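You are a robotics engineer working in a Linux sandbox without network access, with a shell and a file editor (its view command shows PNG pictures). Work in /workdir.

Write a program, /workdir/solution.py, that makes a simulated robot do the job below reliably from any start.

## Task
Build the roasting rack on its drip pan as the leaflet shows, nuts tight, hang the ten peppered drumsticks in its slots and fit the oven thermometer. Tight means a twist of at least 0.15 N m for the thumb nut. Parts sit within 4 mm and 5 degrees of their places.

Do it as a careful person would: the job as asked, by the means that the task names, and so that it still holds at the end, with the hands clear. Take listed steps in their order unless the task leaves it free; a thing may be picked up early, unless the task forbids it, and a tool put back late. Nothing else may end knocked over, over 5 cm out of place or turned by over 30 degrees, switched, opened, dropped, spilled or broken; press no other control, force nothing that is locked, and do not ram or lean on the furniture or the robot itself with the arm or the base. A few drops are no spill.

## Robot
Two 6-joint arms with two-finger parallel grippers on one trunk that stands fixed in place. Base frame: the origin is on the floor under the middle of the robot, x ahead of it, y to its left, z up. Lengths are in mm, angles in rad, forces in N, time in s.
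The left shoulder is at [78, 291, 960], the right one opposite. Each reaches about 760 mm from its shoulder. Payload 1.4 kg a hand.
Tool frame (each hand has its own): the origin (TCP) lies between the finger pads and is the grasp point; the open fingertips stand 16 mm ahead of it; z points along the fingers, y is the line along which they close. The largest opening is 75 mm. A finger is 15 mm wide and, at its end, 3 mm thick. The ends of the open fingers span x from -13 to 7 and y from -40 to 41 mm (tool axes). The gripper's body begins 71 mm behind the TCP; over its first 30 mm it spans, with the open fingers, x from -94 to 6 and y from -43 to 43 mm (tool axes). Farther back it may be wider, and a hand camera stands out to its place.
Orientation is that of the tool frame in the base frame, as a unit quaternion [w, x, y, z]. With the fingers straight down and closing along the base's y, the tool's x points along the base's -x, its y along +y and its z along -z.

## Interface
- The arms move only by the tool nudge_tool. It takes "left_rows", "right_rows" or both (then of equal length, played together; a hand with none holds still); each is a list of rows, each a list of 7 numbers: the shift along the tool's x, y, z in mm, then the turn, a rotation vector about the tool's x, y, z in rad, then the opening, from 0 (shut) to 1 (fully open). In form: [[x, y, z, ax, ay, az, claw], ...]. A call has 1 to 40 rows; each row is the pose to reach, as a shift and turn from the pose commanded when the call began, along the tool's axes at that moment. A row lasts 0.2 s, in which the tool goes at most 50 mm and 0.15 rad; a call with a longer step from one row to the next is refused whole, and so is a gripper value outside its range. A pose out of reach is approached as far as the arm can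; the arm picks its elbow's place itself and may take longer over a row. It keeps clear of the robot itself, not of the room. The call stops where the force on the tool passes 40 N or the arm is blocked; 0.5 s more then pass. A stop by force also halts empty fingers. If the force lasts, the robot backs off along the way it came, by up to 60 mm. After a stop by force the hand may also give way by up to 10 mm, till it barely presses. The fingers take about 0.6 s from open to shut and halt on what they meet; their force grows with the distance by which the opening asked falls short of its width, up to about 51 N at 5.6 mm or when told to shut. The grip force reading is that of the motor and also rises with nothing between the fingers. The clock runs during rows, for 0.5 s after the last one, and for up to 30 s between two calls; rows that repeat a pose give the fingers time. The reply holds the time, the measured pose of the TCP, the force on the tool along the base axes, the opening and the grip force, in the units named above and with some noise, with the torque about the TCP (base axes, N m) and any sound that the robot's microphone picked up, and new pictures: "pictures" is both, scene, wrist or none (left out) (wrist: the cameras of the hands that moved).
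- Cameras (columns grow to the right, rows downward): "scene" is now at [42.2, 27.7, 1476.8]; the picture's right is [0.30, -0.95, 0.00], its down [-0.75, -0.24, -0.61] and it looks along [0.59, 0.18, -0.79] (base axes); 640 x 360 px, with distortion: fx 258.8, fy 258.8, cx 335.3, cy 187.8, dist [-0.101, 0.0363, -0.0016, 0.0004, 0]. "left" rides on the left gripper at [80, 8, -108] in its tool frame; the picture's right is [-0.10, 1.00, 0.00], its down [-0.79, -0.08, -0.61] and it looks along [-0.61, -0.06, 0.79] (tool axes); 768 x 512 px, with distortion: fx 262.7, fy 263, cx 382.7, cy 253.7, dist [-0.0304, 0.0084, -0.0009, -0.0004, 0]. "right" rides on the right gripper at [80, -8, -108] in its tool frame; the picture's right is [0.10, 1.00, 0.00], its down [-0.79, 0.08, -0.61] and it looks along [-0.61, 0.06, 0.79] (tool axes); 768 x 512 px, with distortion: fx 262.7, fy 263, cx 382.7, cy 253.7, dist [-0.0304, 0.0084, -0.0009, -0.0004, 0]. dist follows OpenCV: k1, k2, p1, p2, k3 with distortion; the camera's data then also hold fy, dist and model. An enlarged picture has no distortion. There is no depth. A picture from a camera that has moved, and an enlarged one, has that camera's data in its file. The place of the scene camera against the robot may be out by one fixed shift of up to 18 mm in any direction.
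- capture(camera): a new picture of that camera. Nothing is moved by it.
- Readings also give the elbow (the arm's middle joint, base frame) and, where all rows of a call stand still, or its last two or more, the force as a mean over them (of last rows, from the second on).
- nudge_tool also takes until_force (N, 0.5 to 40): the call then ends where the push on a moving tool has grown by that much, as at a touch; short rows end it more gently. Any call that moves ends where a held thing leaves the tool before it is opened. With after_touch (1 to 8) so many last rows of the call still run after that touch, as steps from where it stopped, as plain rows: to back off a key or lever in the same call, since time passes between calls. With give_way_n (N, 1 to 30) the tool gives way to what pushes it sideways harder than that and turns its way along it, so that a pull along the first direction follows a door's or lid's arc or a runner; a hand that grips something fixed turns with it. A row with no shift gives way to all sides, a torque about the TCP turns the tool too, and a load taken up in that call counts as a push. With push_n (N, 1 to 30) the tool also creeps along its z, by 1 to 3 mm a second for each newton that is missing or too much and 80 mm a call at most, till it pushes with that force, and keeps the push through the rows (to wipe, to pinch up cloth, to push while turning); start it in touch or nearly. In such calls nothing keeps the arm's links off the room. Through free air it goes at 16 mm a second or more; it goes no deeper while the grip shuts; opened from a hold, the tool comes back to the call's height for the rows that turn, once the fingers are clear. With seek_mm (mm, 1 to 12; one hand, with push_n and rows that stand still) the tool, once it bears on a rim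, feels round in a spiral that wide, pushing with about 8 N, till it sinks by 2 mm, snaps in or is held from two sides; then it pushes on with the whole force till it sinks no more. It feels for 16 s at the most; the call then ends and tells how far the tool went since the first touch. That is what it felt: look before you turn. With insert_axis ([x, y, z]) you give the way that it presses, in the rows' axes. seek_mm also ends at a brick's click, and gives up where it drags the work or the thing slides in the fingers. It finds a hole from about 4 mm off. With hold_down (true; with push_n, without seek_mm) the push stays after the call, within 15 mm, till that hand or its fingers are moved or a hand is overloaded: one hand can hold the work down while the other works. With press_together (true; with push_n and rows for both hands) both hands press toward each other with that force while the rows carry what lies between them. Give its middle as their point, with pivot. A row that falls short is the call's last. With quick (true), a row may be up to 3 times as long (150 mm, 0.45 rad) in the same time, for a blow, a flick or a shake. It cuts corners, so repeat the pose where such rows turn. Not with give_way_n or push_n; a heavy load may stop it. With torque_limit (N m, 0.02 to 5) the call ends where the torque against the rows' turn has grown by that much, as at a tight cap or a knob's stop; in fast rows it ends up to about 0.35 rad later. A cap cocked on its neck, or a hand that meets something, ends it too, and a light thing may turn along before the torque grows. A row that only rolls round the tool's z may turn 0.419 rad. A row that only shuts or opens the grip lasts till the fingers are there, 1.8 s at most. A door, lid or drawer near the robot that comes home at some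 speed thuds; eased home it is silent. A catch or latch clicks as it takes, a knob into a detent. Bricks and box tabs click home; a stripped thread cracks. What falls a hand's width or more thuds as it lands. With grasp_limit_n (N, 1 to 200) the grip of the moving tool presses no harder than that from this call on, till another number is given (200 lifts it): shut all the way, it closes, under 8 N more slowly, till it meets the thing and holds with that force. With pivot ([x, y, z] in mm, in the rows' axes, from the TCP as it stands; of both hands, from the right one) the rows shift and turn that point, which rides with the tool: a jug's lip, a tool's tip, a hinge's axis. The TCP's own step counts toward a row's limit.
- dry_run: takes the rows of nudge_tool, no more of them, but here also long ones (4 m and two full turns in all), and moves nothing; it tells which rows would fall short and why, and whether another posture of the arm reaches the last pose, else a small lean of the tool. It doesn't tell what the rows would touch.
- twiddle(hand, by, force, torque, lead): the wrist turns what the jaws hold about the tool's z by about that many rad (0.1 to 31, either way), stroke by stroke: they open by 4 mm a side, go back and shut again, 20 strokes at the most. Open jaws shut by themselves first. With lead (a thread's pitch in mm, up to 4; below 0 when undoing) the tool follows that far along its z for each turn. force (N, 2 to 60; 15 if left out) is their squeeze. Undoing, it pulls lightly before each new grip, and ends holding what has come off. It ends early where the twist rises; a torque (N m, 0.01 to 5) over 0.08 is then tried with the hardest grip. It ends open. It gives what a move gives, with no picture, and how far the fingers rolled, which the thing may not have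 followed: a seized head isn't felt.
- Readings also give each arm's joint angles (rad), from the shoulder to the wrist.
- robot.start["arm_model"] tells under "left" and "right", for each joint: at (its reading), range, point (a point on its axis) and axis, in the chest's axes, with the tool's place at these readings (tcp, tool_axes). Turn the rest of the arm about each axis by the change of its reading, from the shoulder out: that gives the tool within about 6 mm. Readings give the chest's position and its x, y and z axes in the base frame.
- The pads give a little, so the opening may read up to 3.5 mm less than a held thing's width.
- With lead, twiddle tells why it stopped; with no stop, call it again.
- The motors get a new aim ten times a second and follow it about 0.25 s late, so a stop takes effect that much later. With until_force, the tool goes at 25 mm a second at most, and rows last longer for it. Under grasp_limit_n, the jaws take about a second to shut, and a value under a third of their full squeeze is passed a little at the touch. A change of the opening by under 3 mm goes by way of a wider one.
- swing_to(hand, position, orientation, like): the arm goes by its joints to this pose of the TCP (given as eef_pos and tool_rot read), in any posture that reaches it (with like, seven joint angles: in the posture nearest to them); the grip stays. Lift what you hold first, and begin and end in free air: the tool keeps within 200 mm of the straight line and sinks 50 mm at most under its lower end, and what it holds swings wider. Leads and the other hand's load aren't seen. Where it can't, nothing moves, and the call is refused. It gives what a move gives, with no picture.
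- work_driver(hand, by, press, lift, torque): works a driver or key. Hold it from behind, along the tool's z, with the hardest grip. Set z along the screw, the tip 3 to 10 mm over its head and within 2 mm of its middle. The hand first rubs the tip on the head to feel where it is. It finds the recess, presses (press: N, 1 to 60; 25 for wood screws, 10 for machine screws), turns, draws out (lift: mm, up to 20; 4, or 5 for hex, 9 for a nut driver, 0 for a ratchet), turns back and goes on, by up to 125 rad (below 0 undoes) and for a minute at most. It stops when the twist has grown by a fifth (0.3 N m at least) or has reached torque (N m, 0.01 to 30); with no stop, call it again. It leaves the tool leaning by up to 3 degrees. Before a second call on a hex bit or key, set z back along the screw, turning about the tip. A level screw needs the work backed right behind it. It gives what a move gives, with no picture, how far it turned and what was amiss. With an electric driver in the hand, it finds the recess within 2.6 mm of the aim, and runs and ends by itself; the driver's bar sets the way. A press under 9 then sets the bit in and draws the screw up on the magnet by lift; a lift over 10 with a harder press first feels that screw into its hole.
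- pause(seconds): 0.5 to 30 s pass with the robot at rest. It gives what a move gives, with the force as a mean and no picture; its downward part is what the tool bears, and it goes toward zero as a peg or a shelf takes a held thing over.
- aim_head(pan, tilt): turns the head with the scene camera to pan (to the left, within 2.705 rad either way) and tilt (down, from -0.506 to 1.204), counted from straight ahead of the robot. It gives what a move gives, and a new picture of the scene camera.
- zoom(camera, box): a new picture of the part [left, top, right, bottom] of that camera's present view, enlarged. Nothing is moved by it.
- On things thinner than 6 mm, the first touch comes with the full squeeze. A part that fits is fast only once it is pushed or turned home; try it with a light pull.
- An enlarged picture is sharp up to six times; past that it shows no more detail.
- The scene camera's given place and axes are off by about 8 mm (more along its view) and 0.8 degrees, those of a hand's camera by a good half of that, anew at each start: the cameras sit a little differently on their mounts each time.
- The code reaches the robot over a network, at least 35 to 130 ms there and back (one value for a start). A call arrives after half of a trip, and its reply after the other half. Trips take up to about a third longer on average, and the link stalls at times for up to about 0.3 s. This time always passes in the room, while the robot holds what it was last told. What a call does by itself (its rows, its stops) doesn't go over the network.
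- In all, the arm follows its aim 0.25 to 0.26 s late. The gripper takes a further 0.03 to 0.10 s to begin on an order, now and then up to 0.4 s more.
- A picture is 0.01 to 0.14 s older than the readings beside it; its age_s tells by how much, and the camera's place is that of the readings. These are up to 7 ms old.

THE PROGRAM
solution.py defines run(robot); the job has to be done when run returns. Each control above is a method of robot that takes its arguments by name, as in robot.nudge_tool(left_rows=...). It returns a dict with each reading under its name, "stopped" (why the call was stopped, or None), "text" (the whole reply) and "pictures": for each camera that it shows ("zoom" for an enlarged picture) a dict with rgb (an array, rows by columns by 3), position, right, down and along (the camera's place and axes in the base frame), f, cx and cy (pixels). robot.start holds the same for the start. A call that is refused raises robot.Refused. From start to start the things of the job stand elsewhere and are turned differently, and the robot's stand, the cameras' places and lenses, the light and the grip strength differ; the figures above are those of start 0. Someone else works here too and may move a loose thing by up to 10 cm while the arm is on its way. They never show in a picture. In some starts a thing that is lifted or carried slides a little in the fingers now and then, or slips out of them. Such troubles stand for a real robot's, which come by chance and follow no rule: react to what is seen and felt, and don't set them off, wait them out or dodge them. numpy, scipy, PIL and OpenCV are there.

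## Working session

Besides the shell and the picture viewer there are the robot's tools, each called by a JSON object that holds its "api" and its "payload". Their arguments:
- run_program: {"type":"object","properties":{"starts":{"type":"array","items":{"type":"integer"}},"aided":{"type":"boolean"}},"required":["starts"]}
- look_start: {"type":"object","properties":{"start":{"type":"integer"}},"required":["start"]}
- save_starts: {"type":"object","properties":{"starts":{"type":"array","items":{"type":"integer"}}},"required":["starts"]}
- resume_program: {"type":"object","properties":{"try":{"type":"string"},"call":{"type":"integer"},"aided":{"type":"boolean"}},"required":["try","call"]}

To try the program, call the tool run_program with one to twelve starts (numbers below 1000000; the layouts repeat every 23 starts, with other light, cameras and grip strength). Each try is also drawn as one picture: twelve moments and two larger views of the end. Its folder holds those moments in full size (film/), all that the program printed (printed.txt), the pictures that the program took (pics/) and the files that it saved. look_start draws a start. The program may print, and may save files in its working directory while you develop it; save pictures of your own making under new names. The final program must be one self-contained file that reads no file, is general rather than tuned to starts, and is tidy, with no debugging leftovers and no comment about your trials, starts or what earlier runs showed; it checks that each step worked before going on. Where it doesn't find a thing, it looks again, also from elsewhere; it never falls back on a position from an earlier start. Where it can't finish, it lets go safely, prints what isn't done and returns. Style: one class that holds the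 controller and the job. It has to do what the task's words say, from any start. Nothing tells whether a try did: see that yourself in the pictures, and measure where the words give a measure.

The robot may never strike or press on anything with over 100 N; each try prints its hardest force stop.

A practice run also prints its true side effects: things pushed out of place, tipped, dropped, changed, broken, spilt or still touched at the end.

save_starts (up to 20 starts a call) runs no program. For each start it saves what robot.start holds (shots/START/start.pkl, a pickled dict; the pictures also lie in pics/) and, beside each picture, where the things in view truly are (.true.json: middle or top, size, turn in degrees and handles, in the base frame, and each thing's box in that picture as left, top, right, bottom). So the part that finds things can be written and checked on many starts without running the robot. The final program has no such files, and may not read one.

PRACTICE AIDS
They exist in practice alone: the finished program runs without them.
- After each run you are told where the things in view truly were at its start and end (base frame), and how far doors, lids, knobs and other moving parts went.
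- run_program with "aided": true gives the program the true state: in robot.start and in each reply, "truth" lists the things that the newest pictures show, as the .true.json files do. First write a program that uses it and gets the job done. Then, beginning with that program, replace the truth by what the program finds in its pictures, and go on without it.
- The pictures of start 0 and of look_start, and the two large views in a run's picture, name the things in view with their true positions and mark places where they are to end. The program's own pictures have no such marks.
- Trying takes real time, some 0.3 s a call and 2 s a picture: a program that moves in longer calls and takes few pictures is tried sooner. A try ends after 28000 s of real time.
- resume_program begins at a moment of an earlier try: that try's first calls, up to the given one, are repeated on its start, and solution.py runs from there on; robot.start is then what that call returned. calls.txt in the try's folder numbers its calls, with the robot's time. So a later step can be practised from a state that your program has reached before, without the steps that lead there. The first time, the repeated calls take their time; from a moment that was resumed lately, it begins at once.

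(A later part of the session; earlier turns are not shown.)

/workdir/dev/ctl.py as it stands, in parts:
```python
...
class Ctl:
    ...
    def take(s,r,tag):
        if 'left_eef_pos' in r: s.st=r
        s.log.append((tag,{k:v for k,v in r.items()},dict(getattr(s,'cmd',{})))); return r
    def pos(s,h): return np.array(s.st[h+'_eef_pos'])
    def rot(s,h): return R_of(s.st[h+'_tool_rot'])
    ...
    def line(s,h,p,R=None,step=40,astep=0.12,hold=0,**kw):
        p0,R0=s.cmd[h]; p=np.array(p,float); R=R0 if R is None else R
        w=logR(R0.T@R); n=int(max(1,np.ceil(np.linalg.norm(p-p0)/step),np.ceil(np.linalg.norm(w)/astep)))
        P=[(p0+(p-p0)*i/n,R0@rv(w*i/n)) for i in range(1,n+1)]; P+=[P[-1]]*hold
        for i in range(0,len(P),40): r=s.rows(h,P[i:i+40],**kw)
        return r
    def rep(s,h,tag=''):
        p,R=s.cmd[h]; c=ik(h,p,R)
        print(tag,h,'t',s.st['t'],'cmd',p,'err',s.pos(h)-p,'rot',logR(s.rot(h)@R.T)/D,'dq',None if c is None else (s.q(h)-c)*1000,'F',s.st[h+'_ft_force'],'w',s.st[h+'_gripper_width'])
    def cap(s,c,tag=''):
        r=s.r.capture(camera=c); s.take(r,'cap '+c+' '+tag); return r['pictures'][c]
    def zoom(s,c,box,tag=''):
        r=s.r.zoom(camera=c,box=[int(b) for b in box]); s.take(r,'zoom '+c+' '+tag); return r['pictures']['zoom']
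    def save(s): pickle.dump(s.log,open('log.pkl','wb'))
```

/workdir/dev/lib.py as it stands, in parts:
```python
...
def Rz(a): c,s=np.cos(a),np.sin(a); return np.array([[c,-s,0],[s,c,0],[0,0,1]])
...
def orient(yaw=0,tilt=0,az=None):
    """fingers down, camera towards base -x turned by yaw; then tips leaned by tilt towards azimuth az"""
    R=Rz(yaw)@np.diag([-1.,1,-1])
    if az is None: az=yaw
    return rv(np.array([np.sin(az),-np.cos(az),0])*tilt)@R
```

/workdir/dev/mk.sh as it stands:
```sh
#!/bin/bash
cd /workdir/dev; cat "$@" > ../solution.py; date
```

{"api": "run_program", "payload": {"starts": [0], "aided": true}}

```text
start 0: the program ran to its end; ended at 64 s after 79 calls; force stops 0; side effects: none; picture: runs/004_start0/film.png
truly, at the start (base frame, mm): rack leg middle [405.0, -205.0, 833.0], turned -90.0 degrees; rack leg middle [405.0, -270.0, 833.0], turned -90.0 degrees; rack leg middle [470.0, -205.0, 833.0], turned -90.0 degrees; rack leg middle [470.0, -270.0, 833.0], turned -90.0 degrees; slotted plate middle [440.0, 495.0, 777.0], turned -90.0 degrees; chicken drumstick middle [298.0, 331.0, 766.0], turned 94.0 degrees; chicken drumstick middle [373.0, 331.0, 766.0], turned 87.0 degrees; chicken drumstick middle [438.0, 331.0, 766.0], turned 92.0 degrees; chicken drumstick middle [512.0, 331.0, 766.0], turned 86.0 degrees; chicken drumstick middle [575.0, 331.0, 766.0], turned 93.0 degrees; chicken drumstick middle [300.0, -71.0, 766.0], turned -92.0 degrees; chicken drumstick middle [374.0, -71.0, 766.0], turned -86.0 degrees; chicken drumstick middle [437.0, -71.0, 766.0], turned -93.0 degrees; chicken drumstick middle [512.0, -71.0, 766.0], turned -87.0 degrees; chicken drumstick middle [575.0, -71.0,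 766.0], turned -94.0 degrees; oven thermometer middle [635.0, -286.0, 784.0], turned -63.0 degrees
truly, at the end (base frame, mm): rack leg middle [405.0, -205.0, 833.0], turned -90.0 degrees; rack leg middle [405.0, -270.0, 833.0], turned -90.0 degrees; rack leg middle [470.0, -205.0, 833.0], turned -90.0 degrees; rack leg middle [470.0, -270.0, 833.0], turned -90.0 degrees; slotted plate middle [440.0, 495.0, 777.0], turned -90.0 degrees; chicken drumstick middle [298.0, 331.0, 766.0], turned 94.0 degrees; chicken drumstick middle [373.0, 331.0, 766.0], turned 87.0 degrees; chicken drumstick middle [438.0, 331.0, 766.0], turned 92.0 degrees; chicken drumstick middle [512.0, 331.0, 766.0], turned 86.0 degrees; chicken drumstick middle [575.0, 331.0, 766.0], turned 93.0 degrees; chicken drumstick middle [300.0, -71.0, 766.0], turned -92.0 degrees; chicken drumstick middle [374.0, -71.0, 766.0], turned -86.0 degrees; chicken drumstick middle [437.0, -71.0, 766.0], turned -93.0 degrees; chicken drumstick middle [512.0, -71.0, 766.0], turned -87.0 degrees; chicken drumstick middle [575.0, -71.0, 766.0], turned -94.0 degrees; oven thermometer middle [635.0, -286.0, 784.0], turned -63.0 degrees
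  -5.3] rot [ 0.46  0.11 -0.23] dq [-10.86 -50.31  98.53 -43.82  -9.2   -6.86] F [-0.7, 1.4, -1.5] w 74.9
step left t 43.7 cmd [396. 196. 883.] err [-16.4   1.9  -4.3] rot [ 0.46  0.11 -0.23] dq [-10.86 -51.33  95.99 -40.26  -9.2   -6.86] F [0.2, 0.4, -0.8] w 74.9
step left t 44.5 cmd [396. 196. 882.] err [-16.4   1.8  -3.3] rot [ 0.46  0.11 -0.23] dq [-10.86 -52.36  94.47 -36.7   -9.2   -6.86] F [1.8, 0.2, -0.3] w 74.9
step left t 45.2 cmd [396. 196. 881.] err [-16.3   1.9  -2.4] rot [ 0.46 -0.   -0.23] dq [-10.86 -53.41  91.96 -35.15  -9.2   -6.86] F [5.3, -0.6, 1.3] w 74.9
step left t 46.0 cmd [396. 196. 880.] err [-16.4   1.8  -1.6] rot [ 0.46  0.11 -0.23] dq [-10.86 -54.46  89.47 -31.6   -9.2   -6.86] F [2.0, -0.3, -0.1] w 74.9
step left t 46.7 cmd [396. 196. 879.] err [-15.8   1.9  -0.7] rot [ 0.46 -0.   -0.23] dq [-10.86 -55.53  87.   -30.06  -9.2   -6.86] F [2.2, -0.8, 1.5] w 74.9
step left t 47.5 cmd [396. 196. 878.] err [-15.1   2.    0.2] rot [ 0.46 -0.23 -0.23] dq [-10.86 -56.62  84.55 -29.52  -9.2   -6.86] F [2.0, -0.8, 1.6] w 74.9
step left t 48.2 cmd [396. 196. 877.] err [-14.9   1.4   0.7] rot [ 0.34 -0.34 -0.23] dq [-10.86 -57.71  84.11 -29.99  -9.2   -6.86] F [1.5, 0.0, 1.0] w 74.9
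step left t 49.0 cmd [396. 196. 876.] err [-15.5   1.8   0.6] rot [ 0.34 -0.34 -0.23] dq [-10.86 -58.82  86.69 -29.46  -9.2   -6.86] F [4.7, -0.5, 1.8] w 74.9
real 72.99140906333923
pause left t 52.5 cmd [396. 196. 876.] err [-15.7   2.    0.4] rot [ 0.34 -0.23 -0.23] dq [-10.86 -58.82  86.69 -29.46  -9.2   -6.86] F [1.5, -0.7, 1.6] w 74.9
 right t 56.0 cmd [ 280. -300.  960.] err [ 0.2 -2.4 -0.9] rot [-0.11  0.92  0.23] dq [ -7.    15.02  -8.7    7.09   2.2  -10.  ] F [3.5, -0.8, 1.3] w 74.9
 right t 57.5 cmd [ 290. -300.  830.] err [ 3.4 -2.8  3.4] rot [-0.11 -0.46  0.11] dq [ -9.    -3.94 -14.23   9.58   2.2  -10.  ] F [1.2, 0.0, 3.4] w 74.9
 right t 58.9 cmd [ 300. -170.  830.] err [-0.9  1.1  1.1] rot [ 0.46 -0.34  0.23] dq [ 1.72 -9.93  6.72 -3.38 -4.8  -1.28] F [-5.8, -4.3, -1.3] w 74.9
 right t 60.3 cmd [ 330. -170.  960.] err [-1.7 -0.8 -4.7] rot [ 0.    0.57 -0.11] dq [-3.53  3.33 16.07 -7.99 -4.8  -1.53] F [-4.9, -1.4, -3.6] w 74.9
 right t 62.2 cmd [ 560. -170.  960.] err [-1.5  1.1  2.8] rot [0.55 0.09 0.15] dq [-0.33 -6.55 -2.36  8.09 -8.61  1.41] F [6.3, 2.7, 2.8] w 74.9
 right t 63.6 cmd [ 560. -300.  960.] err [ 0.3  0.3 -7. ] rot [-0.24  1.04 -0.42] dq [  3.    21.38 -12.31  11.94   9.2    7.  ] F [9.3, 0.7, 2.5] w 74.9
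real 99.30738759040833
```

```bash
cd /workdir; head -62 runs/004_start0/printed.txt | cut -c1-200; cat > dev/mont.py <<'EOF'
import sys,glob
from PIL import Image, ImageDraw
def mont(files,out='/tmp/a.png',cols=3,w=640):
    ims=[Image.open(f).convert('RGB') if isinstance(f,str) else Image.fromarray(f) for f in files]
    h=max(int(im.height*w/im.width) for im in ims)
    M=Image.new('RGB',(cols*w,h*((len(ims)+cols-1)//cols)))
    for i,im in enumerate(ims):
        im=im.resize((w,int(im.height*w/im.width)),Image.LANCZOS)
        ImageDraw.Draw(im).text((3,3),files[i].split('/')[-1] if isinstance(files[i],str) else str(i),fill=(0,255,0))
        M.paste(im,((i%cols)*w,(i//cols)*h))
    M.save(out)
if __name__=='__main__':
    mont(sys.argv[3:],cols=int(sys.argv[1]),w=int(sys.argv[2]))
EOF
ls runs/004_start0/pics; python3 dev/mont.py 3 640 $(ls runs/004_start0/pics/*left.png runs/004_start0/pics/*right.png | grep -v 000_)
```

```text
 left t 2.0 cmd [330. 400. 960.] err [-4.8 -0.5  2.4] rot [-0.    0.69  0.57] dq [ 2.68 -8.08  3.58 15.91 -3.2  -6.32] F [-6.8, -2.7, -3.9] w 74.9
 left t 3.2 cmd [330. 495. 900.] err [-4.4 -1.6  1.1] rot [-0.    0.57  0.46] dq [ 1.27 -8.42 10.59  8.23 -7.2  -7.73] F [-6.9, -4.7, -1.3] w 74.9
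 left t 4.4 cmd [420. 495. 880.] err [0.5 1.9 2.8] rot [ 0.46 -0.46 -0.11] dq [ 0.31 -6.37  0.98 -3.2  -5.2   4.31] F [-11.3, -4.8, -1.6] w 74.9
  ! None ['left hand out of reach, approached as far as the arm can: row 2 (row 2: joint 4 at its end (1 is at the shoulder); short by 16.0 mm and 0.0 rad)']
 left t 5.5 cmd [500. 495. 880.] err [-16.8   2.2  -1.5] rot [ 0.11  0.57 -0.23] dq None F [7.0, 3.9, 0.5] w 74.9
 left t 7.1 cmd [400. 330. 860.] err [-20.3   3.6  -8.1] rot [-0.    1.6  -0.23] dq [ 13.03 -34.48  91.59 -31.7   -2.2   16.03] F [4.7, 1.5, -2.4] w 74.9
 left t 8.7 cmd [330. 170. 880.] err [-14.1  -0.1  -4.3] rot [-0.23 -0.   -0.23] dq [-15.47 -41.53  72.06 -34.12   3.8  -10.47] F [2.9, -0.2, -1.8] w 74.9
 left t 9.7 cmd [330. 130. 830.] err [-14.9   1.2   5.3] rot [-0.57 -0.34 -0.11] dq [-14.78 -63.92  71.38 -17.05   4.8  -13.78] F [-0.1, 1.1, 2.9] w 74.9
 left t 11.3 cmd [520. 130. 850.] err [-16.9  -4.2   4.6] rot [-0.63 -0.87  0.38] dq [-19.62 -90.45 141.48 -67.42   0.73 -24.75] F [-11.6, 5.3, -1.4] w 74.9
real 24.82288360595703
step left t 13.6 cmd [401. 200. 880.] err [-13.9  -1.7  -2.9] rot [ 0.46 -0.34  0.23] dq [-17.88 -49.8   85.65 -41.44 -10.2  -19.88] F [2.7, -1.8, -0.7] w 74.9
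step left t 14.3 cmd [402. 200. 880.] err [-14.8  -1.8  -2.9] rot [ 0.46 -0.34  0.23] dq [-18.51 -53.46  91.35 -43.48 -10.2  -20.51] F [1.7, -1.0, -1.5] w 74.9
step left t 15.1 cmd [403. 200. 880.] err [-15.7  -1.8  -3. ] rot [ 0.46 -0.34  0.23] dq [-18.13 -57.14  99.08 -45.53 -10.2  -21.13] F [3.0, -1.1, 0.1] w 74.9
step left t 15.8 cmd [404. 200. 880.] err [-16.6  -1.4  -3. ] rot [ 0.46 -0.34  0.23] dq [-18.76 -60.83 102.83 -47.6  -10.2  -21.76] F [-0.8, 0.0, -0.2] w 74.9
step left t 16.6 cmd [405. 200. 880.] err [-17.5  -0.9  -3. ] rot [ 0.46 -0.34  0.23] dq [-17.38 -62.52 108.61 -49.68 -10.2  -20.38] F [-2.7, -0.8, -1.0] w 74.9
step left t 17.3 cmd [406. 200. 880.] err [-17.4  -0.8  -2.4] rot [ 0.46 -0.46  0.23] dq [-18.   -66.23 111.42 -51.78 -10.2  -20.  ] F [-3.8, 0.9, -1.0] w 74.9
step left t 18.1 cmd [405. 200. 880.] err [-16.4  -0.7  -2.3] rot [ 0.46 -0.57  0.23] dq [-17.38 -62.52 105.61 -49.68 -10.2  -19.38] F [-1.0, -0.1, -1.2] w 74.9
step left t 18.8 cmd [404. 200. 880.] err [-15.3  -0.9  -2.3] rot [ 0.46 -0.57  0.23] dq [-16.76 -60.83  99.83 -47.6  -10.2  -18.76] F [0.6, -0.1, -0.8] w 74.9
step left t 19.6 cmd [403. 200. 880.] err [-14.3  -0.8  -2.3] rot [ 0.46 -0.57  0.23] dq [-16.13 -57.14  95.08 -45.53 -10.2  -18.13] F [2.7, -0.2, 0.3] w 74.9
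step left t 20.4 cmd [402. 200. 880.] err [-14.3  -0.6  -3. ] rot [ 0.46 -0.46  0.23] dq [-15.51 -53.46  93.35 -45.48 -10.2  -18.51] F [5.7, -2.7, 0.9] w 74.9
step left t 21.1 cmd [401. 200. 880.] err [-14.7  -0.2  -3.6] rot [ 0.57 -0.23  0.11] dq [-14.88 -49.8   90.65 -43.44 -10.2  -16.88] F [7.6, -2.9, 0.1] w 74.9
step left t 21.9 cmd [400. 200. 880.] err [-13.8  -0.1  -3.7] rot [ 0.57 -0.23  0.11] dq [-14.24 -46.14  84.97 -39.42 -10.2  -16.24] F [4.4, -1.0, 0.0] w 74.9
step left t 22.6 cmd [399. 200. 880.] err [-14.8   0.2  -4.6] rot [0.57 0.11 0.11] dq [-13.61 -44.48  86.31 -39.42 -10.2  -15.61] F [5.6, -1.9, 1.4] w 74.9
step left t 23.4 cmd [398. 200. 880.] err [-15.8   0.6  -5.1] rot [0.69 0.34 0.11] dq [-12.97 -43.84  89.68 -37.43 -10.2  -14.97] F [5.4, -1.3, -0.8] w 74.9
step left t 24.1 cmd [397. 200. 880.] err [-15.8   0.3  -4.7] rot [0.69 0.34 0.  ] dq [-14.32 -44.2   88.07 -35.46 -10.2  -15.32] F [5.4, -1.2, 0.5] w 74.9
step left t 24.9 cmd [396. 200. 880.] err [-17.    0.8  -5.2] rot [0.8  0.46 0.  ] dq [-13.68 -45.57  90.48 -34.5  -10.2  -14.68] F [5.4, -1.2, 0.3] w 74.9
step left t 25.6 cmd [396. 201. 880.] err [-17.   -0.2  -5.2] rot [0.8  0.46 0.  ] dq [-16.14 -44.62  89.03 -33.99 -10.2  -16.14] F [4.8, -0.1, -0.1] w 74.9
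step left t 26.4 cmd [396. 202. 880.] err [-16.8  -0.5  -5.3] rot [0.8  0.46 0.11] dq [-16.6  -43.68  87.58 -33.49 -10.2  -18.6 ] F [4.5, -1.1, -0.4] w 74.9
step left t 27.1 cmd [396. 203. 880.] err [-17.   -0.8  -5.7] rot [0.8  0.46 0.23] dq [-17.07 -42.75  90.15 -34.99 -10.2  -21.07] F [5.2, -2.4, -0.9] w 74.9
step left t 27.9 cmd [396. 204. 880.] err [-16.7  -1.3  -5.3] rot [0.69 0.46 0.23] dq [-17.55 -43.83  88.74 -34.5  -10.2  -21.55] F [5.3, -3.0, 1.5] w 74.9
step left t 28.6 cmd [396. 205. 880.] err [-17.4  -0.8  -5.6] rot [0.8  0.46 0.23] dq [-17.02 -43.92  90.34 -34.01 -10.2  -22.02] F [4.7, -1.2, 0.2] w 74.9
step left t 29.4 cmd [396. 206. 880.] err [-17.4  -1.5  -5.2] rot [0.69 0.46 0.23] dq [-19.5  -45.02  90.96 -35.53 -10.2  -22.5 ] F [6.7, -3.6, 2.0] w 74.9
step left t 30.1 cmd [396. 205. 880.] err [-17.7  -0.5  -5.4] rot [0.8  0.46 0.23] dq [-17.02 -45.92  92.34 -36.01 -10.2  -20.02] F [4.2, -2.6, 0.0] w 74.9
step left t 30.9 cmd [396. 204. 880.] err [-17.8   0.2  -5.3] rot [0.8  0.46 0.23] dq [-16.55 -46.83  93.74 -34.5  -10.2  -17.55] F [3.1, -0.5, -1.0] w 74.9
step left t 31.6 cmd [396. 203. 880.] err [-17.9   1.1  -5.2] rot [0.69 0.57 0.34] dq [-12.07 -45.75  95.15 -34.99  -9.2  -17.07] F [-2.8, 0.4, -1.4] w 74.9
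step left t 32.4 cmd [396. 202. 880.] err [-18.    1.5  -5. ] rot [0.69 0.46 0.11] dq [-12.6  -48.68  96.58 -35.49  -9.2  -14.6 ] F [1.0, -0.2, -1.3] w 74.9
step left t 33.1 cmd [396. 201. 880.] err [-18.2   1.6  -5.1] rot [0.69 0.46 0.  ] dq [-12.14 -49.62  98.03 -35.99  -9.2  -12.14] F [1.2, -0.2, 0.1] w 74.9
step left t 33.9 cmd [396. 200. 880.] err [-18.2   2.4  -5.1] rot [0.69 0.46 0.  ] dq [ -9.68 -50.57  99.48 -36.5   -9.2   -9.68] F [1.8, -1.0, 0.1] w 74.9
step left t 34.7 cmd [396. 199. 880.] err [-18.2   3.1  -5.3] rot [ 0.69  0.46 -0.11] dq [ -9.22 -51.53 100.96 -37.02  -9.2   -7.22] F [-0.9, 0.5, -0.5] w 74.9
step left t 35.4 cmd [396. 198. 880.] err [-18.3   3.7  -5.2] rot [ 0.69  0.46 -0.11] dq [ -6.76 -52.5  102.45 -37.54  -9.2   -4.76] F [0.1, 1.5, -0.7] w 74.9
step left t 36.2 cmd [396. 197. 880.] err [-18.7   3.2  -4.9] rot [ 0.69  0.46 -0.23] dq [ -9.31 -53.48 103.95 -38.07  -9.2   -6.31] F [0.2, -0.2, 0.1] w 74.9
step left t 36.9 cmd [396. 196. 880.] err [-18.8   4.   -4.9] rot [ 0.69  0.46 -0.23] dq [ -6.86 -54.46 105.47 -38.6   -9.2   -3.86] F [-0.6, 0.1, -1.9] w 74.9
step left t 37.7 cmd [396. 196. 881.] err [-18.8   3.8  -5.7] rot [ 0.69  0.46 -0.23] dq [ -8.86 -53.41 105.96 -42.15  -9.2   -4.86] F [-0.6, 1.1, -1.4] w 74.9
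step left t 38.5 cmd [396. 196. 882.] err [-17.9   3.3  -6. ] rot [ 0.57  0.34 -0.23] dq [ -8.86 -52.36 105.47 -43.7   -9.2   -3.86] F [-3.7, 1.3, -1.9] w 74.9
step left t 39.2 cmd [396. 196. 883.] err [-17.7   3.1  -6.9] rot [ 0.57  0.34 -0.23] dq [ -8.86 -51.33 107.99 -49.26  -9.2   -4.86] F [-1.6, 1.6, -1.1] w 74.9
step left t 40.0 cmd [396. 196. 884.] err [-17.3   2.5  -7.3] rot [ 0.57  0.23 -0.23] dq [-10.86 -50.31 106.53 -49.82  -9.2   -6.86] F [-1.5, 0.6, -3.4] w 74.9
step left t 40.7 cmd [396. 196. 885.] err [-17.3   2.2  -7.5] rot [ 0.57  0.23 -0.23] dq [-10.86 -49.3  106.09 -49.38  -9.2   -6.86] F [-6.3, 3.3, -2.5] w 74.9
step left t 41.5 cmd [396. 196. 886.] err [-16.8   2.1  -7.2] rot [ 0.57  0.23 -0.23] dq [-10.86 -48.31 103.67 -49.95  -9.2   -6.86] F [-1.2, 0.6, -1.7] w 74.9
step left t 42.2 cmd [396. 196. 885.] err [-16.5   2.   -6.3] rot [ 0.46  0.11 -0.23] dq [-10.86 -49.3  101.09 -47.38  -9.2   -6.86] F [0.2, 0.0, -2.2] w 74.9
step left t 43.0 cmd [396. 196. 884.] err [-16.4   2.   -5.3] rot [ 0.46  0.11 -0.23] dq [-10.86 -50.31  98.53 -43.82  -9.2   -6.86] F [-0.7, 1.4, -1.5] w 74.9
step left t 43.7 cmd [396. 196. 883.] err [-16.4   1.9  -4.3] rot [ 0.46  0.11 -0.23] dq [-10.86 -51.33  95.99 -40.26  -9.2   -6.86] F [0.2, 0.4, -0.8] w 74.9
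step left t 44.5 cmd [396. 196. 882.] err [-16.4   1.8  -3.3] rot [ 0.46  0.11 -0.23] dq [-10.86 -52.36  94.47 -36.7   -9.2   -6.86] F [1.8, 0.2, -0.3] w 74.9
step left t 45.2 cmd [396. 196. 881.] err [-16.3   1.9  -2.4] rot [ 0.46 -0.   -0.23] dq [-10.86 -53.41  91.96 -35.15  -9.2   -6.86] F [5.3, -0.6, 1.3] w 74.9
step left t 46.0 cmd [396. 196. 880.] err [-16.4   1.8  -1.6] rot [ 0.46  0.11 -0.23] dq [-10.86 -54.46  89.47 -31.6   -9.2   -6.86] F [2.0, -0.3, -0.1] w 74.9
step left t 46.7 cmd [396. 196. 879.] err [-15.8   1.9  -0.7] rot [ 0.46 -0.   -0.23] dq [-10.86 -55.53  87.   -30.06  -9.2   -6.86] F [2.2, -0.8, 1.5] w 74.9
step left t 47.5 cmd [396. 196. 878.] err [-15.1   2.    0.2] rot [ 0.46 -0.23 -0.23] dq [-10.86 -56.62  84.55 -29.52  -9.2   -6.86] F [2.0, -0.8, 1.6] w 74.9
step left t 48.2 cmd [396. 196. 877.] err [-14.9   1.4   0.7] rot [ 0.34 -0.34 -0.23] dq [-10.86 -57.71  84.11 -29.99  -9.2   -6.86] F [1.5, 0.0, 1.0] w 74.9
step left t 49.0 cmd [396. 196. 876.] err [-15.5   1.8   0.6] rot [ 0.34 -0.34 -0.23] dq [-10.86 -58.82  86.69 -29.46  -9.2   -6.86] F [4.7, -0.5, 1.8] w 74.9
real 72.99140906333923
pause left t 52.5 cmd [396. 196. 876.] err [-15.7   2.    0.4] rot [ 0.34 -0.23 -0.23] dq [-10.86 -58.82  86.69 -29.46  -9.2   -6.86] F [1.5, -0.7, 1.6] w 74.9
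 right t 56.0 cmd [ 280. -300.  960.] err [ 0.2 -2.4 -0.9] rot [-0.11  0.92  0.23] dq [ -7.    15.02  -8.7    7.09   2.2  -10.  ] F [3.5, -0.8, 1.3] w 74.9
 right t 57.5 cmd [ 290. -300.  830.] err [ 3.4 -2.8  3.4] rot [-0.11 -0.46  0.11] dq [ -9.    -3.94 -14.23   9.58   2.2  -10.  ] F [1.2, 0.0, 3.4] w 74.9
000_left.json
000_left.png
000_right.json
000_right.png
000_scene.json
000_scene.png
002_left.json
002_left.png
004_left.json
004_left.png
006_left.json
006_left.png
009_left.json
009_left.png
011_left.json
011_left.png
013_left.json
013_left.png
015_left.json
015_left.png
018_left.json
018_left.png
079_right.json
079_right.png
081_right.json
081_right.png
083_right.json
083_right.png
086_right.json
086_right.png
088_right.json
088_right.png
090_right.json
090_right.png
```

View /tmp/a.png

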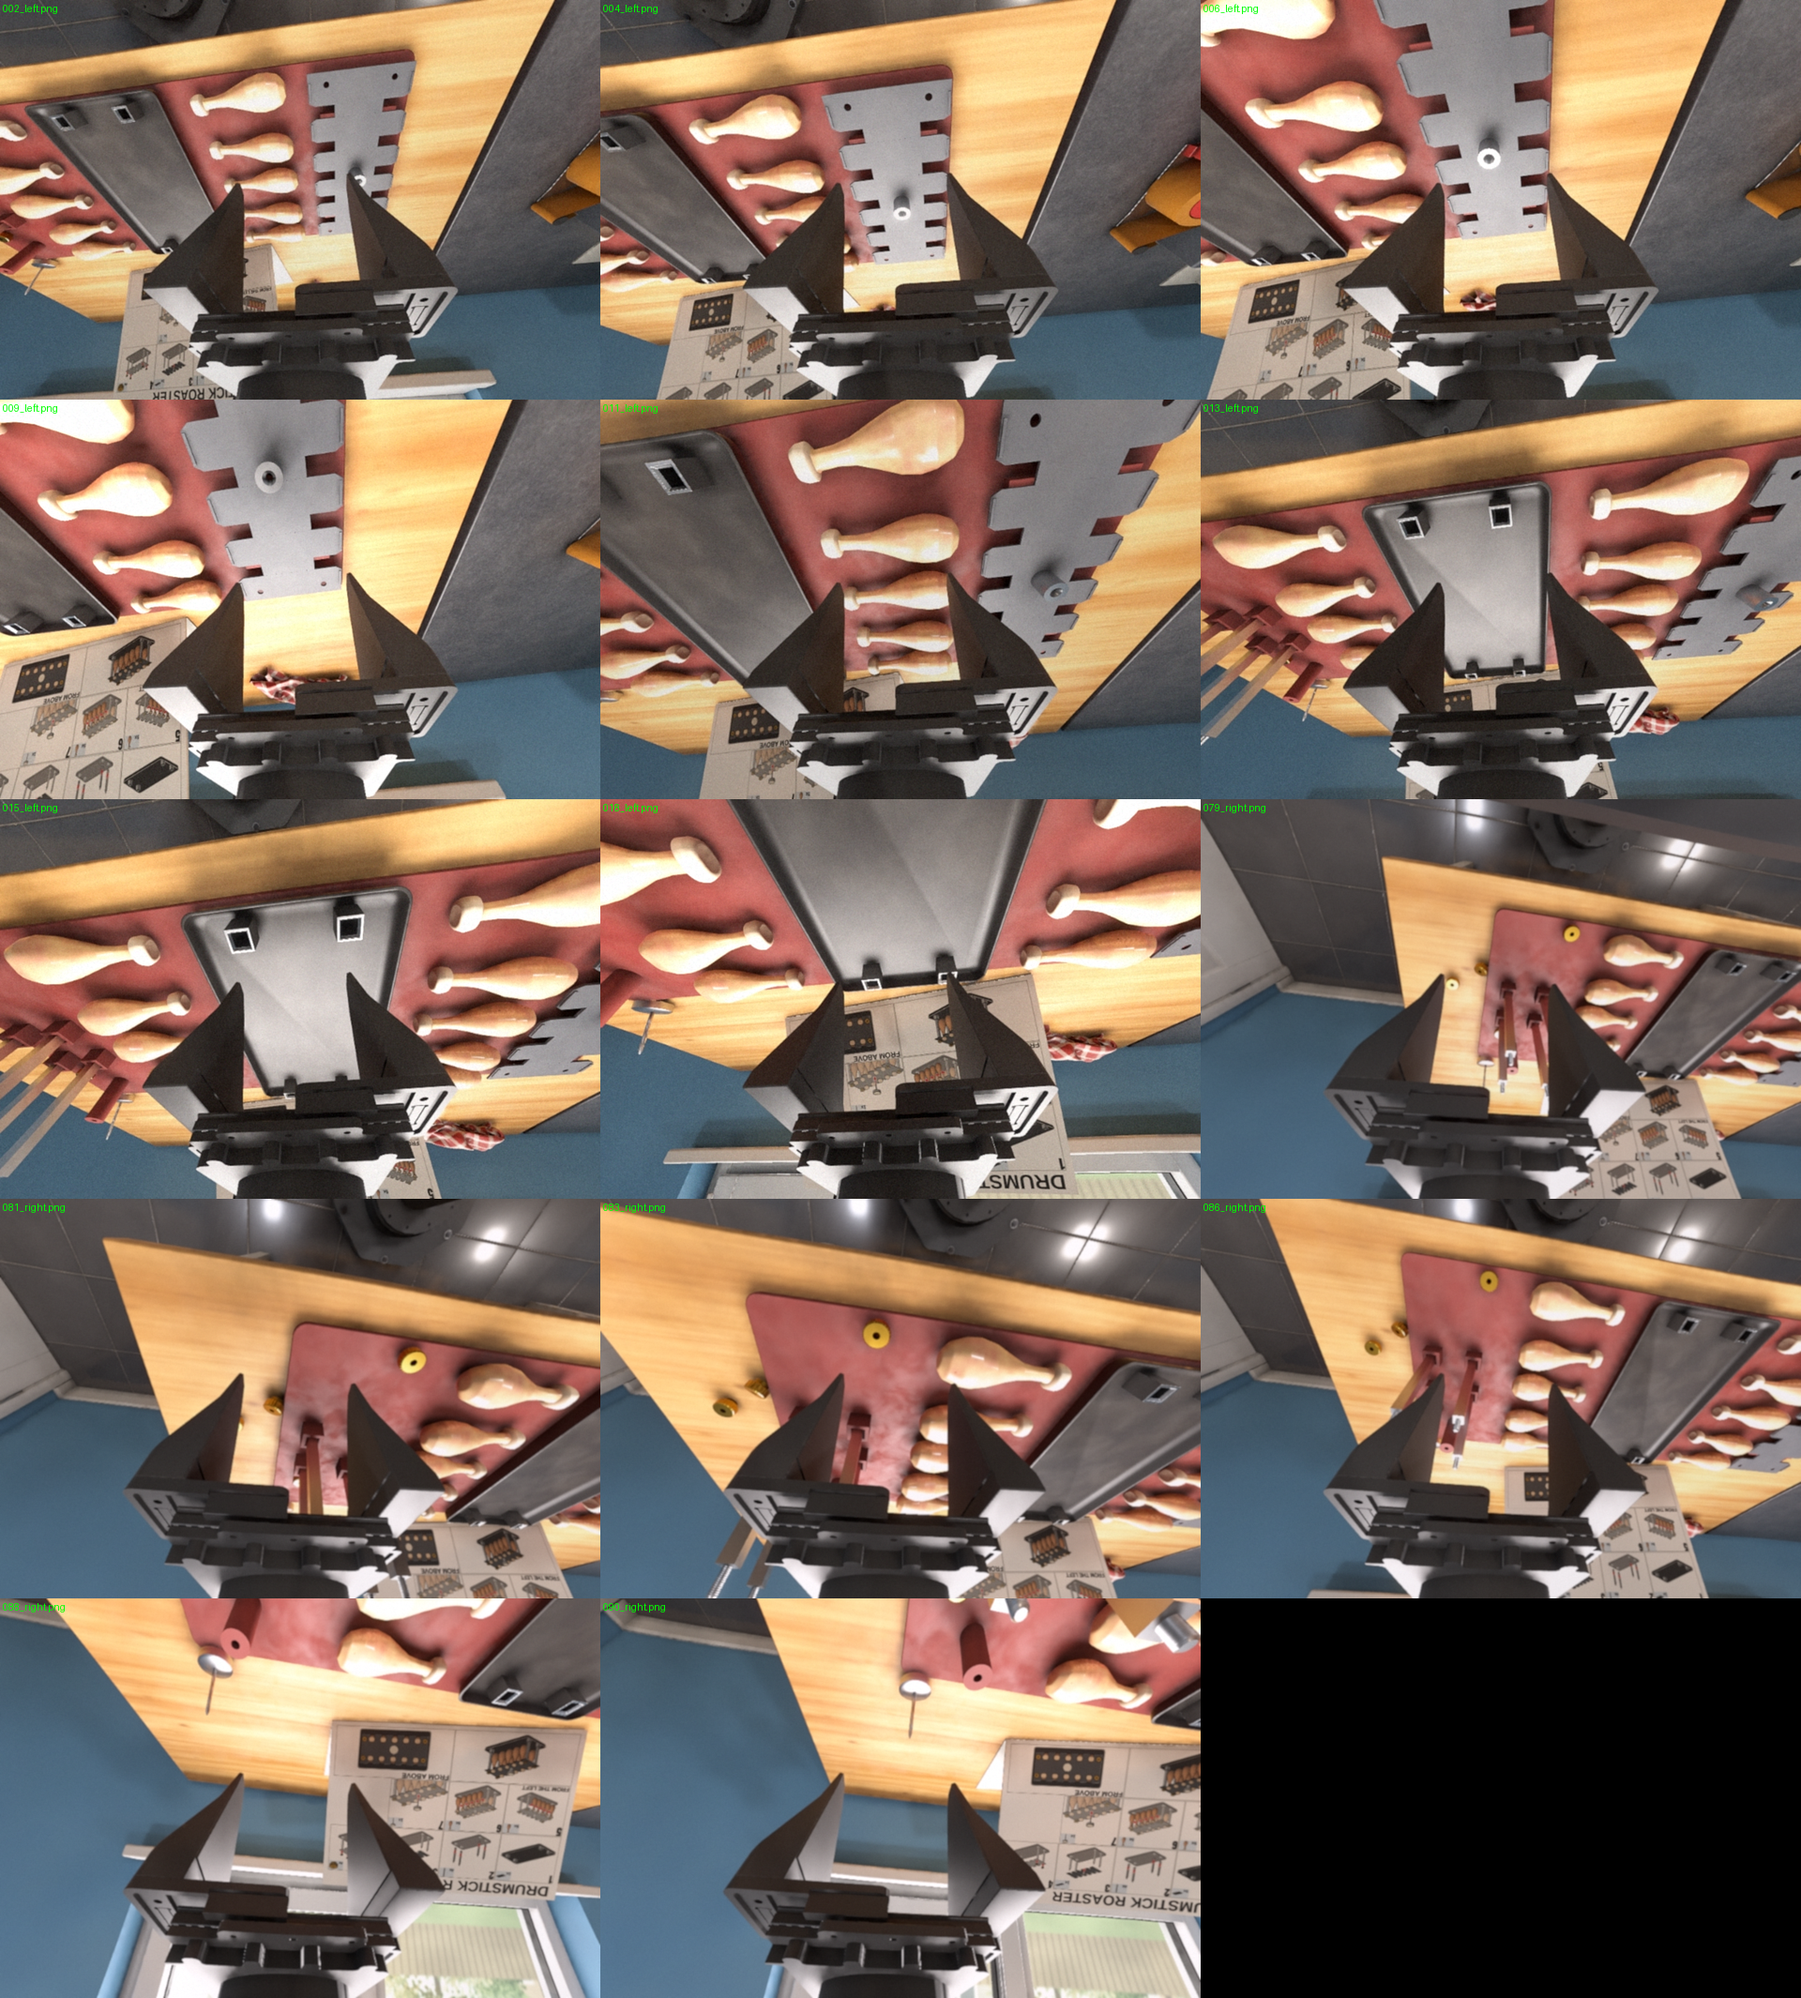

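```bash
cd /workdir/dev && cat >> ctl.py <<'EOF'
    def campose(s,h):
        p,R=s.pos(h),s.rot(h); return p+R@s.mount[h][0], R@s.mount[h][1]
    def init_cams(s):
        s.mount={}; s.K={}
        for c in ('scene','left','right'):
            P=s.r.start['pictures'][c]; s.K[c]=(P['f'],P['fy'],P['cx'],P['cy'],np.array(P['dist']),P['rgb'].shape)
            A=np.array([P['right'],P['down'],P['along']]).T
            if c=='scene': s.scene=(np.array(P['position']),A)
            else: s.mount[c]=(s.rot(c).T@(P['position']-s.pos(c)),s.rot(c).T@A)
    def head(s,pan,tilt):
        r=s.take(s.r.aim_head(pan=pan,tilt=tilt),'head'); P=r['pictures']['scene']
        s.scene=(np.array(P['position']),np.array([P['right'],P['down'],P['along']]).T); return P
    def zoom_at(s,c,X,k,tag=''):
        p,A=s.scene if c=='scene' else s.campose(c); f,fy,cx,cy,d,sh=s.K[c]
        x=A.T@(np.array(X,float)-p); u,v=cv2.projectPoints(x[None],np.zeros(3),np.zeros(3),np.array([[f,0,cx],[0,fy,cy],[0,0,1]]),d)[0].ravel()
        w,h=sh[1]/k/2,sh[0]/k/2; u=np.clip(u,w,sh[1]-w); v=np.clip(v,h,sh[0]-h)
        return s.zoom(c,[u-w,v-h,u+w,v+h],tag)
EOF
cat > e2.py <<'EOF'
def run(robot):
    c=Ctl(robot); c.init_cams(); t0=time.time()
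    T=robot.start['truth']; P=np.array([t['centre'] for t in T if t['name']=='slotted plate'][0]); pan=P+[0,-365,-27]
    th=np.array([t['centre'] for t in T if t['name']=='oven thermometer'][0])
    L='left';Rr='right'
    c.line(L,[P[0]-110,P[1],900],orient()); c.cap(L); c.zoom_at(L,P+[-130,0,-10],2,'plate end'); c.zoom_at(L,P+[-140,-40,-10],6,'plate hole'); c.zoom_at(L,P+[0,0,0],5,'boss')
    c.line(L,[P[0]-20,P[1]-40,850],orient()); c.cap(L); c.zoom_at(L,P+[-52,-55,-10],4,'slot'); c.zoom_at(L,P+[0,0,0],5,'boss')
    c.line(L,[P[0]-40,P[1]-164,880],orient()); c.cap(L); c.zoom_at(L,P+[-142,-164,-10],2.5,'drum'); c.zoom_at(L,P+[-52,-60,-10],4,'slot side')
    c.line(L,[pan[0]-70,pan[1]+20,830],orient()); c.cap(L); c.zoom_at(L,pan+[-140,40,15],5,'socket'); c.zoom_at(L,pan+[-140,0,15],2,'sockets')
    c.line(L,[250,420,960],orient()); c.line(L,[150,620,980],orient(70*D))
    c.head(np.arctan2(pan[1],pan[0]),1.0)
    for X,k,n in [(pan,2,'pan'),(pan+[-140,0,0],6,'near'),(pan+[140,0,0],6,'far'),(pan+[0,-370,80],3,'legs'),(th,6,'th'),(P,2,'plate'),(P+[-100,0,0],5,'plate'),(P+[100,0,0],5,'plate'),(P+[0,0,0],5,'plate')]:
        c.zoom_at('scene',X,k,n)
    leg=pan+[-35,-335,0]
    c.line(Rr,[leg[0]-60,leg[1]-30,965],orient()); c.cap(Rr); c.zoom_at(Rr,leg+[0,0,155],4,'stud'); c.zoom_at(Rr,leg+[0,0,10],5,'holder')
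    c.zoom_at(Rr,leg+[-40,-120,-5],5,'nut');c.zoom_at(Rr,leg+[-120,20,-5],5,'nut')
    c.line(Rr,[th[0]-60,th[1],965],orient(0,30*D)); c.cap(Rr); c.zoom_at(Rr,th,4,'th')
    # gripper seen by the head
    c.line(Rr,[330,-150,1000],orient(20*D,20*D))
    c.head(-0.2,0.9)
    for R in [orient(20*D,20*D),orient(20*D,70*D),orient(20*D,70*D)@Rz(80*D),orient(20*D,70*D)@Rz(-80*D)]:
        c.line(Rr,[400,-120,1080] if R[2,2]>-0.8 else [330,-150,1000],R); c.rep(Rr); c.zoom_at('scene',c.pos(Rr)-R[:,2]*100,1.6,'gripper')
    for w in [1,0.3,0]:
        c.line(Rr,c.cmd[Rr][0],claw=w,hold=4); c.rep(Rr); c.zoom_at(Rr,c.pos(Rr),2.5,'fingers')
    print('real',time.time()-t0)
    c.save()
EOF
./mk.sh lib.py ctl.py e2.py
```

```text
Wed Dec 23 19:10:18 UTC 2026
```

{"api": "run_program", "payload": {"starts": [0,1], "aided": true}}

```text
start 0: the program ran to its end; ended at 39 s after 54 calls; force stops 0; side effects: none; picture: runs/005_start0/film.png
truly, at the start (base frame, mm): rack leg middle [405.0, -205.0, 833.0], turned -90.0 degrees; rack leg middle [405.0, -270.0, 833.0], turned -90.0 degrees; rack leg middle [470.0, -205.0, 833.0], turned -90.0 degrees; rack leg middle [470.0, -270.0, 833.0], turned -90.0 degrees; slotted plate middle [440.0, 495.0, 777.0], turned -90.0 degrees; chicken drumstick middle [298.0, 331.0, 766.0], turned 94.0 degrees; chicken drumstick middle [373.0, 331.0, 766.0], turned 87.0 degrees; chicken drumstick middle [438.0, 331.0, 766.0], turned 92.0 degrees; chicken drumstick middle [512.0, 331.0, 766.0], turned 86.0 degrees; chicken drumstick middle [575.0, 331.0, 766.0], turned 93.0 degrees; chicken drumstick middle [300.0, -71.0, 766.0], turned -92.0 degrees; chicken drumstick middle [374.0, -71.0, 766.0], turned -86.0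 degrees; chicken drumstick middle [437.0, -71.0, 766.0], turned -93.0 degrees; chicken drumstick middle [512.0, -71.0, 766.0], turned -87.0 degrees; chicken drumstick middle [575.0, -71.0, 766.0], turned -94.0 degrees; oven thermometer middle [635.0, -286.0, 784.0], turned -63.0 degrees
truly, at the end (base frame, mm): rack leg middle [405.0, -205.0, 833.0], turned -90.0 degrees; rack leg middle [470.0, -205.0, 833.0], turned -90.0 degrees; rack leg middle [470.0, -270.0, 833.0], turned -90.0 degrees; slotted plate middle [440.0, 495.0, 777.0], turned -90.0 degrees; chicken drumstick middle [298.0, 331.0, 766.0], turned 94.0 degrees; chicken drumstick middle [373.0, 331.0, 766.0], turned 87.0 degrees; chicken drumstick middle [438.0, 331.0, 766.0], turned 92.0 degrees; chicken drumstick middle [512.0, 331.0, 766.0], turned 86.0 degrees; chicken drumstick middle [575.0, 331.0, 766.0], turned 93.0 degrees; chicken drumstick middle [300.0, -71.0, 766.0], turned -92.0 degrees; chicken drumstick middle [374.0, -71.0, 766.0], turned -86.0 degrees; chicken drumstick middle [437.0, -71.0, 766.0], turned -93.0 degrees; chicken drumstick middle [512.0, -71.0, 766.0], turned -87.0 degrees; chicken drumstick middle [575.0, -71.0, 766.0], turned -94.0 degrees; oven thermometer middle [635.0, -286.0, 784.0], turned -63.0 degrees; thumb nut middle [287.0, -193.0, 757.0], turned 146.0 degrees
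 right t 22.4 cmd [ 330. -150. 1000.] err [ 3.5  2.2 -1.4] rot [ 0.28 -0.08  0.4 ] dq [-2.43 11.84 -6.41 -9.4  -6.46 -6.49] F [4.5, 1.7, 0.7] w 74.9
 right t 24.6 cmd [ 400. -120. 1080.] err [-0.6  0.  -2.3] rot [-0.04  0.68  0.16] dq [-1.99  4.09 -3.46 10.81 -6.45  3.76] F [1.6, 1.1, 1.1] w 74.9
 right t 27.6 cmd [ 400. -120. 1080.] err [ 0.8  0.4 -1.4] rot [-0.53  0.26 -0.03] dq [ 3.07  6.97 -8.04  9.93  7.86 -5.59] F [5.4, 2.3, 4.0] w 74.9
 right t 33.1 cmd [ 400. -120. 1080.] err [ 0.3 -0.3  1.7] rot [0.08 0.27 0.  ] dq [ -4.24  -2.   -10.68  15.53  -6.59   4.59] F [0.5, 0.3, 0.1] w 74.9
 right t 34.7 cmd [ 400. -120. 1080.] err [ 0.3 -0.4  1.6] rot [0.08 0.27 0.  ] dq [-4.24 -0.   -9.68 15.53 -4.59  4.59] F [0.0, 0.6, 1.7] w 74.9
 right t 36.7 cmd [ 400. -120. 1080.] err [ 0.7 -0.1  1.8] rot [ 0.46 -0.01 -0.08] dq [-4.24 -0.   -5.68  3.53 -4.59  4.59] F [-0.5, -0.6, 1.2] w 22.6
 right t 38.5 cmd [ 400. -120. 1080.] err [0.5 0.2 1.7] rot [ 0.4   0.03 -0.02] dq [-2.24 -0.   -5.68  5.53 -4.59  4.59] F [-0.5, -0.9, 0.4] w 0.0
real 80.11432814598083

start 1: the program ran to its end; ended at 39 s after 54 calls; force stops 0; side effects: none; picture: runs/005_start1/film.png
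truly, at the start (base frame, mm): rack leg middle [405.0, -305.0, 833.0], turned -90.0 degrees; rack leg middle [405.0, -370.0, 833.0], turned -90.0 degrees; rack leg middle [470.0, -305.0, 833.0], turned -90.0 degrees; rack leg middle [470.0, -370.0, 833.0], turned -90.0 degrees; slotted plate middle [440.0, 395.0, 777.0], turned -90.0 degrees; chicken drumstick middle [299.0, 231.0, 766.0], turned 94.0 degrees; chicken drumstick middle [374.0, 231.0, 766.0], turned 87.0 degrees; chicken drumstick middle [438.0, 231.0, 766.0], turned 92.0 degrees; chicken drumstick middle [512.0, 231.0, 766.0], turned 86.0 degrees; chicken drumstick middle [575.0, 231.0, 766.0], turned 93.0 degrees; chicken drumstick middle [300.0, -171.0, 766.0], turned -92.0 degrees; chicken drumstick middle [374.0, -171.0, 766.0], turned -86.0 degrees; chicken drumstick middle [437.0, -171.0, 766.0], turned -93.0 degrees; chicken drumstick middle [512.0, -171.0, 766.0], turned -87.0 degrees; chicken drumstick middle [575.0, -171.0, 766.0], turned -94.0 degrees; oven thermometer middle [609.0, -346.0, 762.0], turned 93.0 degrees
truly, at the end (base frame, mm): rack leg middle [470.0, -305.0, 833.0], turned -90.0 degrees; rack leg middle [470.0, -370.0, 833.0], turned -90.0 degrees; slotted plate middle [440.0, 395.0, 777.0], turned -90.0 degrees; chicken drumstick middle [299.0, 231.0, 766.0], turned 94.0 degrees; chicken drumstick middle [374.0, 231.0, 766.0], turned 87.0 degrees; chicken drumstick middle [438.0, 231.0, 766.0], turned 92.0 degrees; chicken drumstick middle [512.0, 231.0, 766.0], turned 86.0 degrees; chicken drumstick middle [575.0, 231.0, 766.0], turned 93.0 degrees; chicken drumstick middle [300.0, -171.0, 766.0], turned -92.0 degrees; chicken drumstick middle [374.0, -171.0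, 766.0], turned -86.0 degrees; chicken drumstick middle [437.0, -171.0, 766.0], turned -93.0 degrees; chicken drumstick middle [512.0, -171.0, 766.0], turned -87.0 degrees; chicken drumstick middle [575.0, -171.0, 766.0], turned -94.0 degrees; oven thermometer middle [609.0, -346.0, 762.0], turned 93.0 degrees; thumb nut middle [576.0, -285.0, 757.0], turned 170.0 degrees; thumb nut middle [522.0, -307.0, 757.0], turned -36.0 degrees
 right t 22.5 cmd [ 330. -150. 1000.] err [4.1 4.1 0.2] rot [0.57 0.09 0.57] dq [ -0.43  16.84 -17.41  -4.4  -13.46  -6.49] F [2.1, -0.1, -0.1] w 74.9
 right t 24.7 cmd [ 400. -120. 1080.] err [ 0.9  0.7 -1. ] rot [0.19 0.65 0.47] dq [ -6.99   9.09  -8.46   9.81 -16.45   3.76] F [3.1, 1.8, 3.4] w 74.9
 right t 27.8 cmd [ 400. -120. 1080.] err [ 0.3  0.9 -0.7] rot [-0.83  0.39  0.06] dq [  5.07   4.97 -12.04  16.93   7.86  -9.59] F [1.4, 3.2, 3.5] w 74.9
 right t 33.4 cmd [ 400. -120. 1080.] err [0.1 0.6 2.9] rot [0.79 0.09 0.16] dq [-2.24 -4.   -9.68  6.53 -6.59  9.59] F [0.9, 0.8, -1.8] w 74.9
 right t 35.0 cmd [ 400. -120. 1080.] err [0.  0.9 2.7] rot [0.79 0.09 0.16] dq [-0.24 -2.   -9.68  6.53 -6.59  9.59] F [0.7, -0.8, -0.3] w 74.9
 right t 37.0 cmd [ 400. -120. 1080.] err [-0.1  0.9  2.6] rot [0.79 0.09 0.16] dq [-0.24 -2.   -7.68  6.53 -6.59  9.59] F [0.2, -0.5, 0.4] w 22.9
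 right t 38.9 cmd [ 400. -120. 1080.] err [0.1 0.5 2.5] rot [0.75 0.2  0.05] dq [-2.24 -2.   -7.68  6.53 -6.59  9.59] F [0.3, -0.7, 0.5] w 0.0
real 78.5404155254364
```

```bash
cd /workdir; ls -l --time-style=full-iso runs/005_start*/printed.txt; cat > dev/logv.py <<'EOF'
import pickle,sys
sys.path.insert(0,'/workdir/dev')
from mont import mont
def load(run): return pickle.load(open(f'/workdir/runs/{run}/log.pkl','rb'))
def pics(L): return [(i,tag,c,P) for i,(tag,r,cmd) in enumerate(L) for c,P in r.get('pictures',{}).items()]
EOF
cd dev; python3 -c "
from logv import *
L=load('005_start0'); Ps=pics(L)
print([(j,i,tag) for j,(i,tag,c,P) in enumerate(Ps)])
names=set()
for tag,r,cmd in L:
    for t in r.get('truth',[]):
        if t['name'] not in names and t['name'] not in('rack leg','chicken drumstick'): print(tag,t); names.add(t['name'])
mont([Ps[j][3]['rgb'] for j in [4,5,6,8,9,11,12,14,15]],'/tmp/a.png',3,640)
mont([Ps[j][3]['rgb'] for j in [18,19,20,21,22,23,25,27,28,29,30,32]],'/tmp/b.png',3,640)
"
```

```text
-rw-r--r-- 1 agent agent 1066 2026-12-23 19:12:19.799345413 +0000 runs/005_start0/printed.txt
-rw-r--r-- 1 agent agent 1059 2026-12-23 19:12:18.251345482 +0000 runs/005_start1/printed.txt
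[(0, 0, 'start'), (1, 0, 'start'), (2, 0, 'start'), (3, 2, 'cap left '), (4, 3, 'zoom left plate end'), (5, 4, 'zoom left plate hole'), (6, 5, 'zoom left boss'), (7, 7, 'cap left '), (8, 8, 'zoom left slot'), (9, 9, 'zoom left boss'), (10, 11, 'cap left '), (11, 12, 'zoom left drum'), (12, 13, 'zoom left slot side'), (13, 15, 'cap left '), (14, 16, 'zoom left socket'), (15, 17, 'zoom left sockets'), (16, 20, 'head'), (17, 21, 'zoom scene pan'), (18, 22, 'zoom scene near'), (19, 23, 'zoom scene far'), (20, 24, 'zoom scene legs'), (21, 25, 'zoom scene th'), (22, 26, 'zoom scene plate'), (23, 27, 'zoom scene plate'), (24, 28, 'zoom scene plate'), (25, 29, 'zoom scene plate'), (26, 31, 'cap right '), (27, 32, 'zoom right stud'), (28, 33, 'zoom right holder'), (29, 34, 'zoom right nut'), (30, 35, 'zoom right nut'), (31, 37, 'cap right '), (32, 38, 'zoom right th'), (33, 40, 'head'), (34, 42, 'zoom scene gripper'), (35, 44, 'zoom scene gripper'), (36, 46, 'zoom scene gripper'), (37, 48, 'zoom scene gripper'), (38, 50, 'zoom right fingers'), (39, 52, 'zoom right fingers'), (40, 54, 'zoom right fingers')]
start {'name': 'slotted plate', 'centre': [440.0, 495.0, 777.0], 'size': [140.0, 316.0, 30.0], 'yaw': -90.0, 'tilt': 0, 'foot_top_z': [762.0, 792.0]}
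start {'name': 'oven thermometer', 'centre': [635.0, -286.0, 784.0], 'size': [44.0, 44.0, 80.0], 'yaw': -63.0, 'tilt': 163, 'foot_top_z': [737.0, 831.0]}
```

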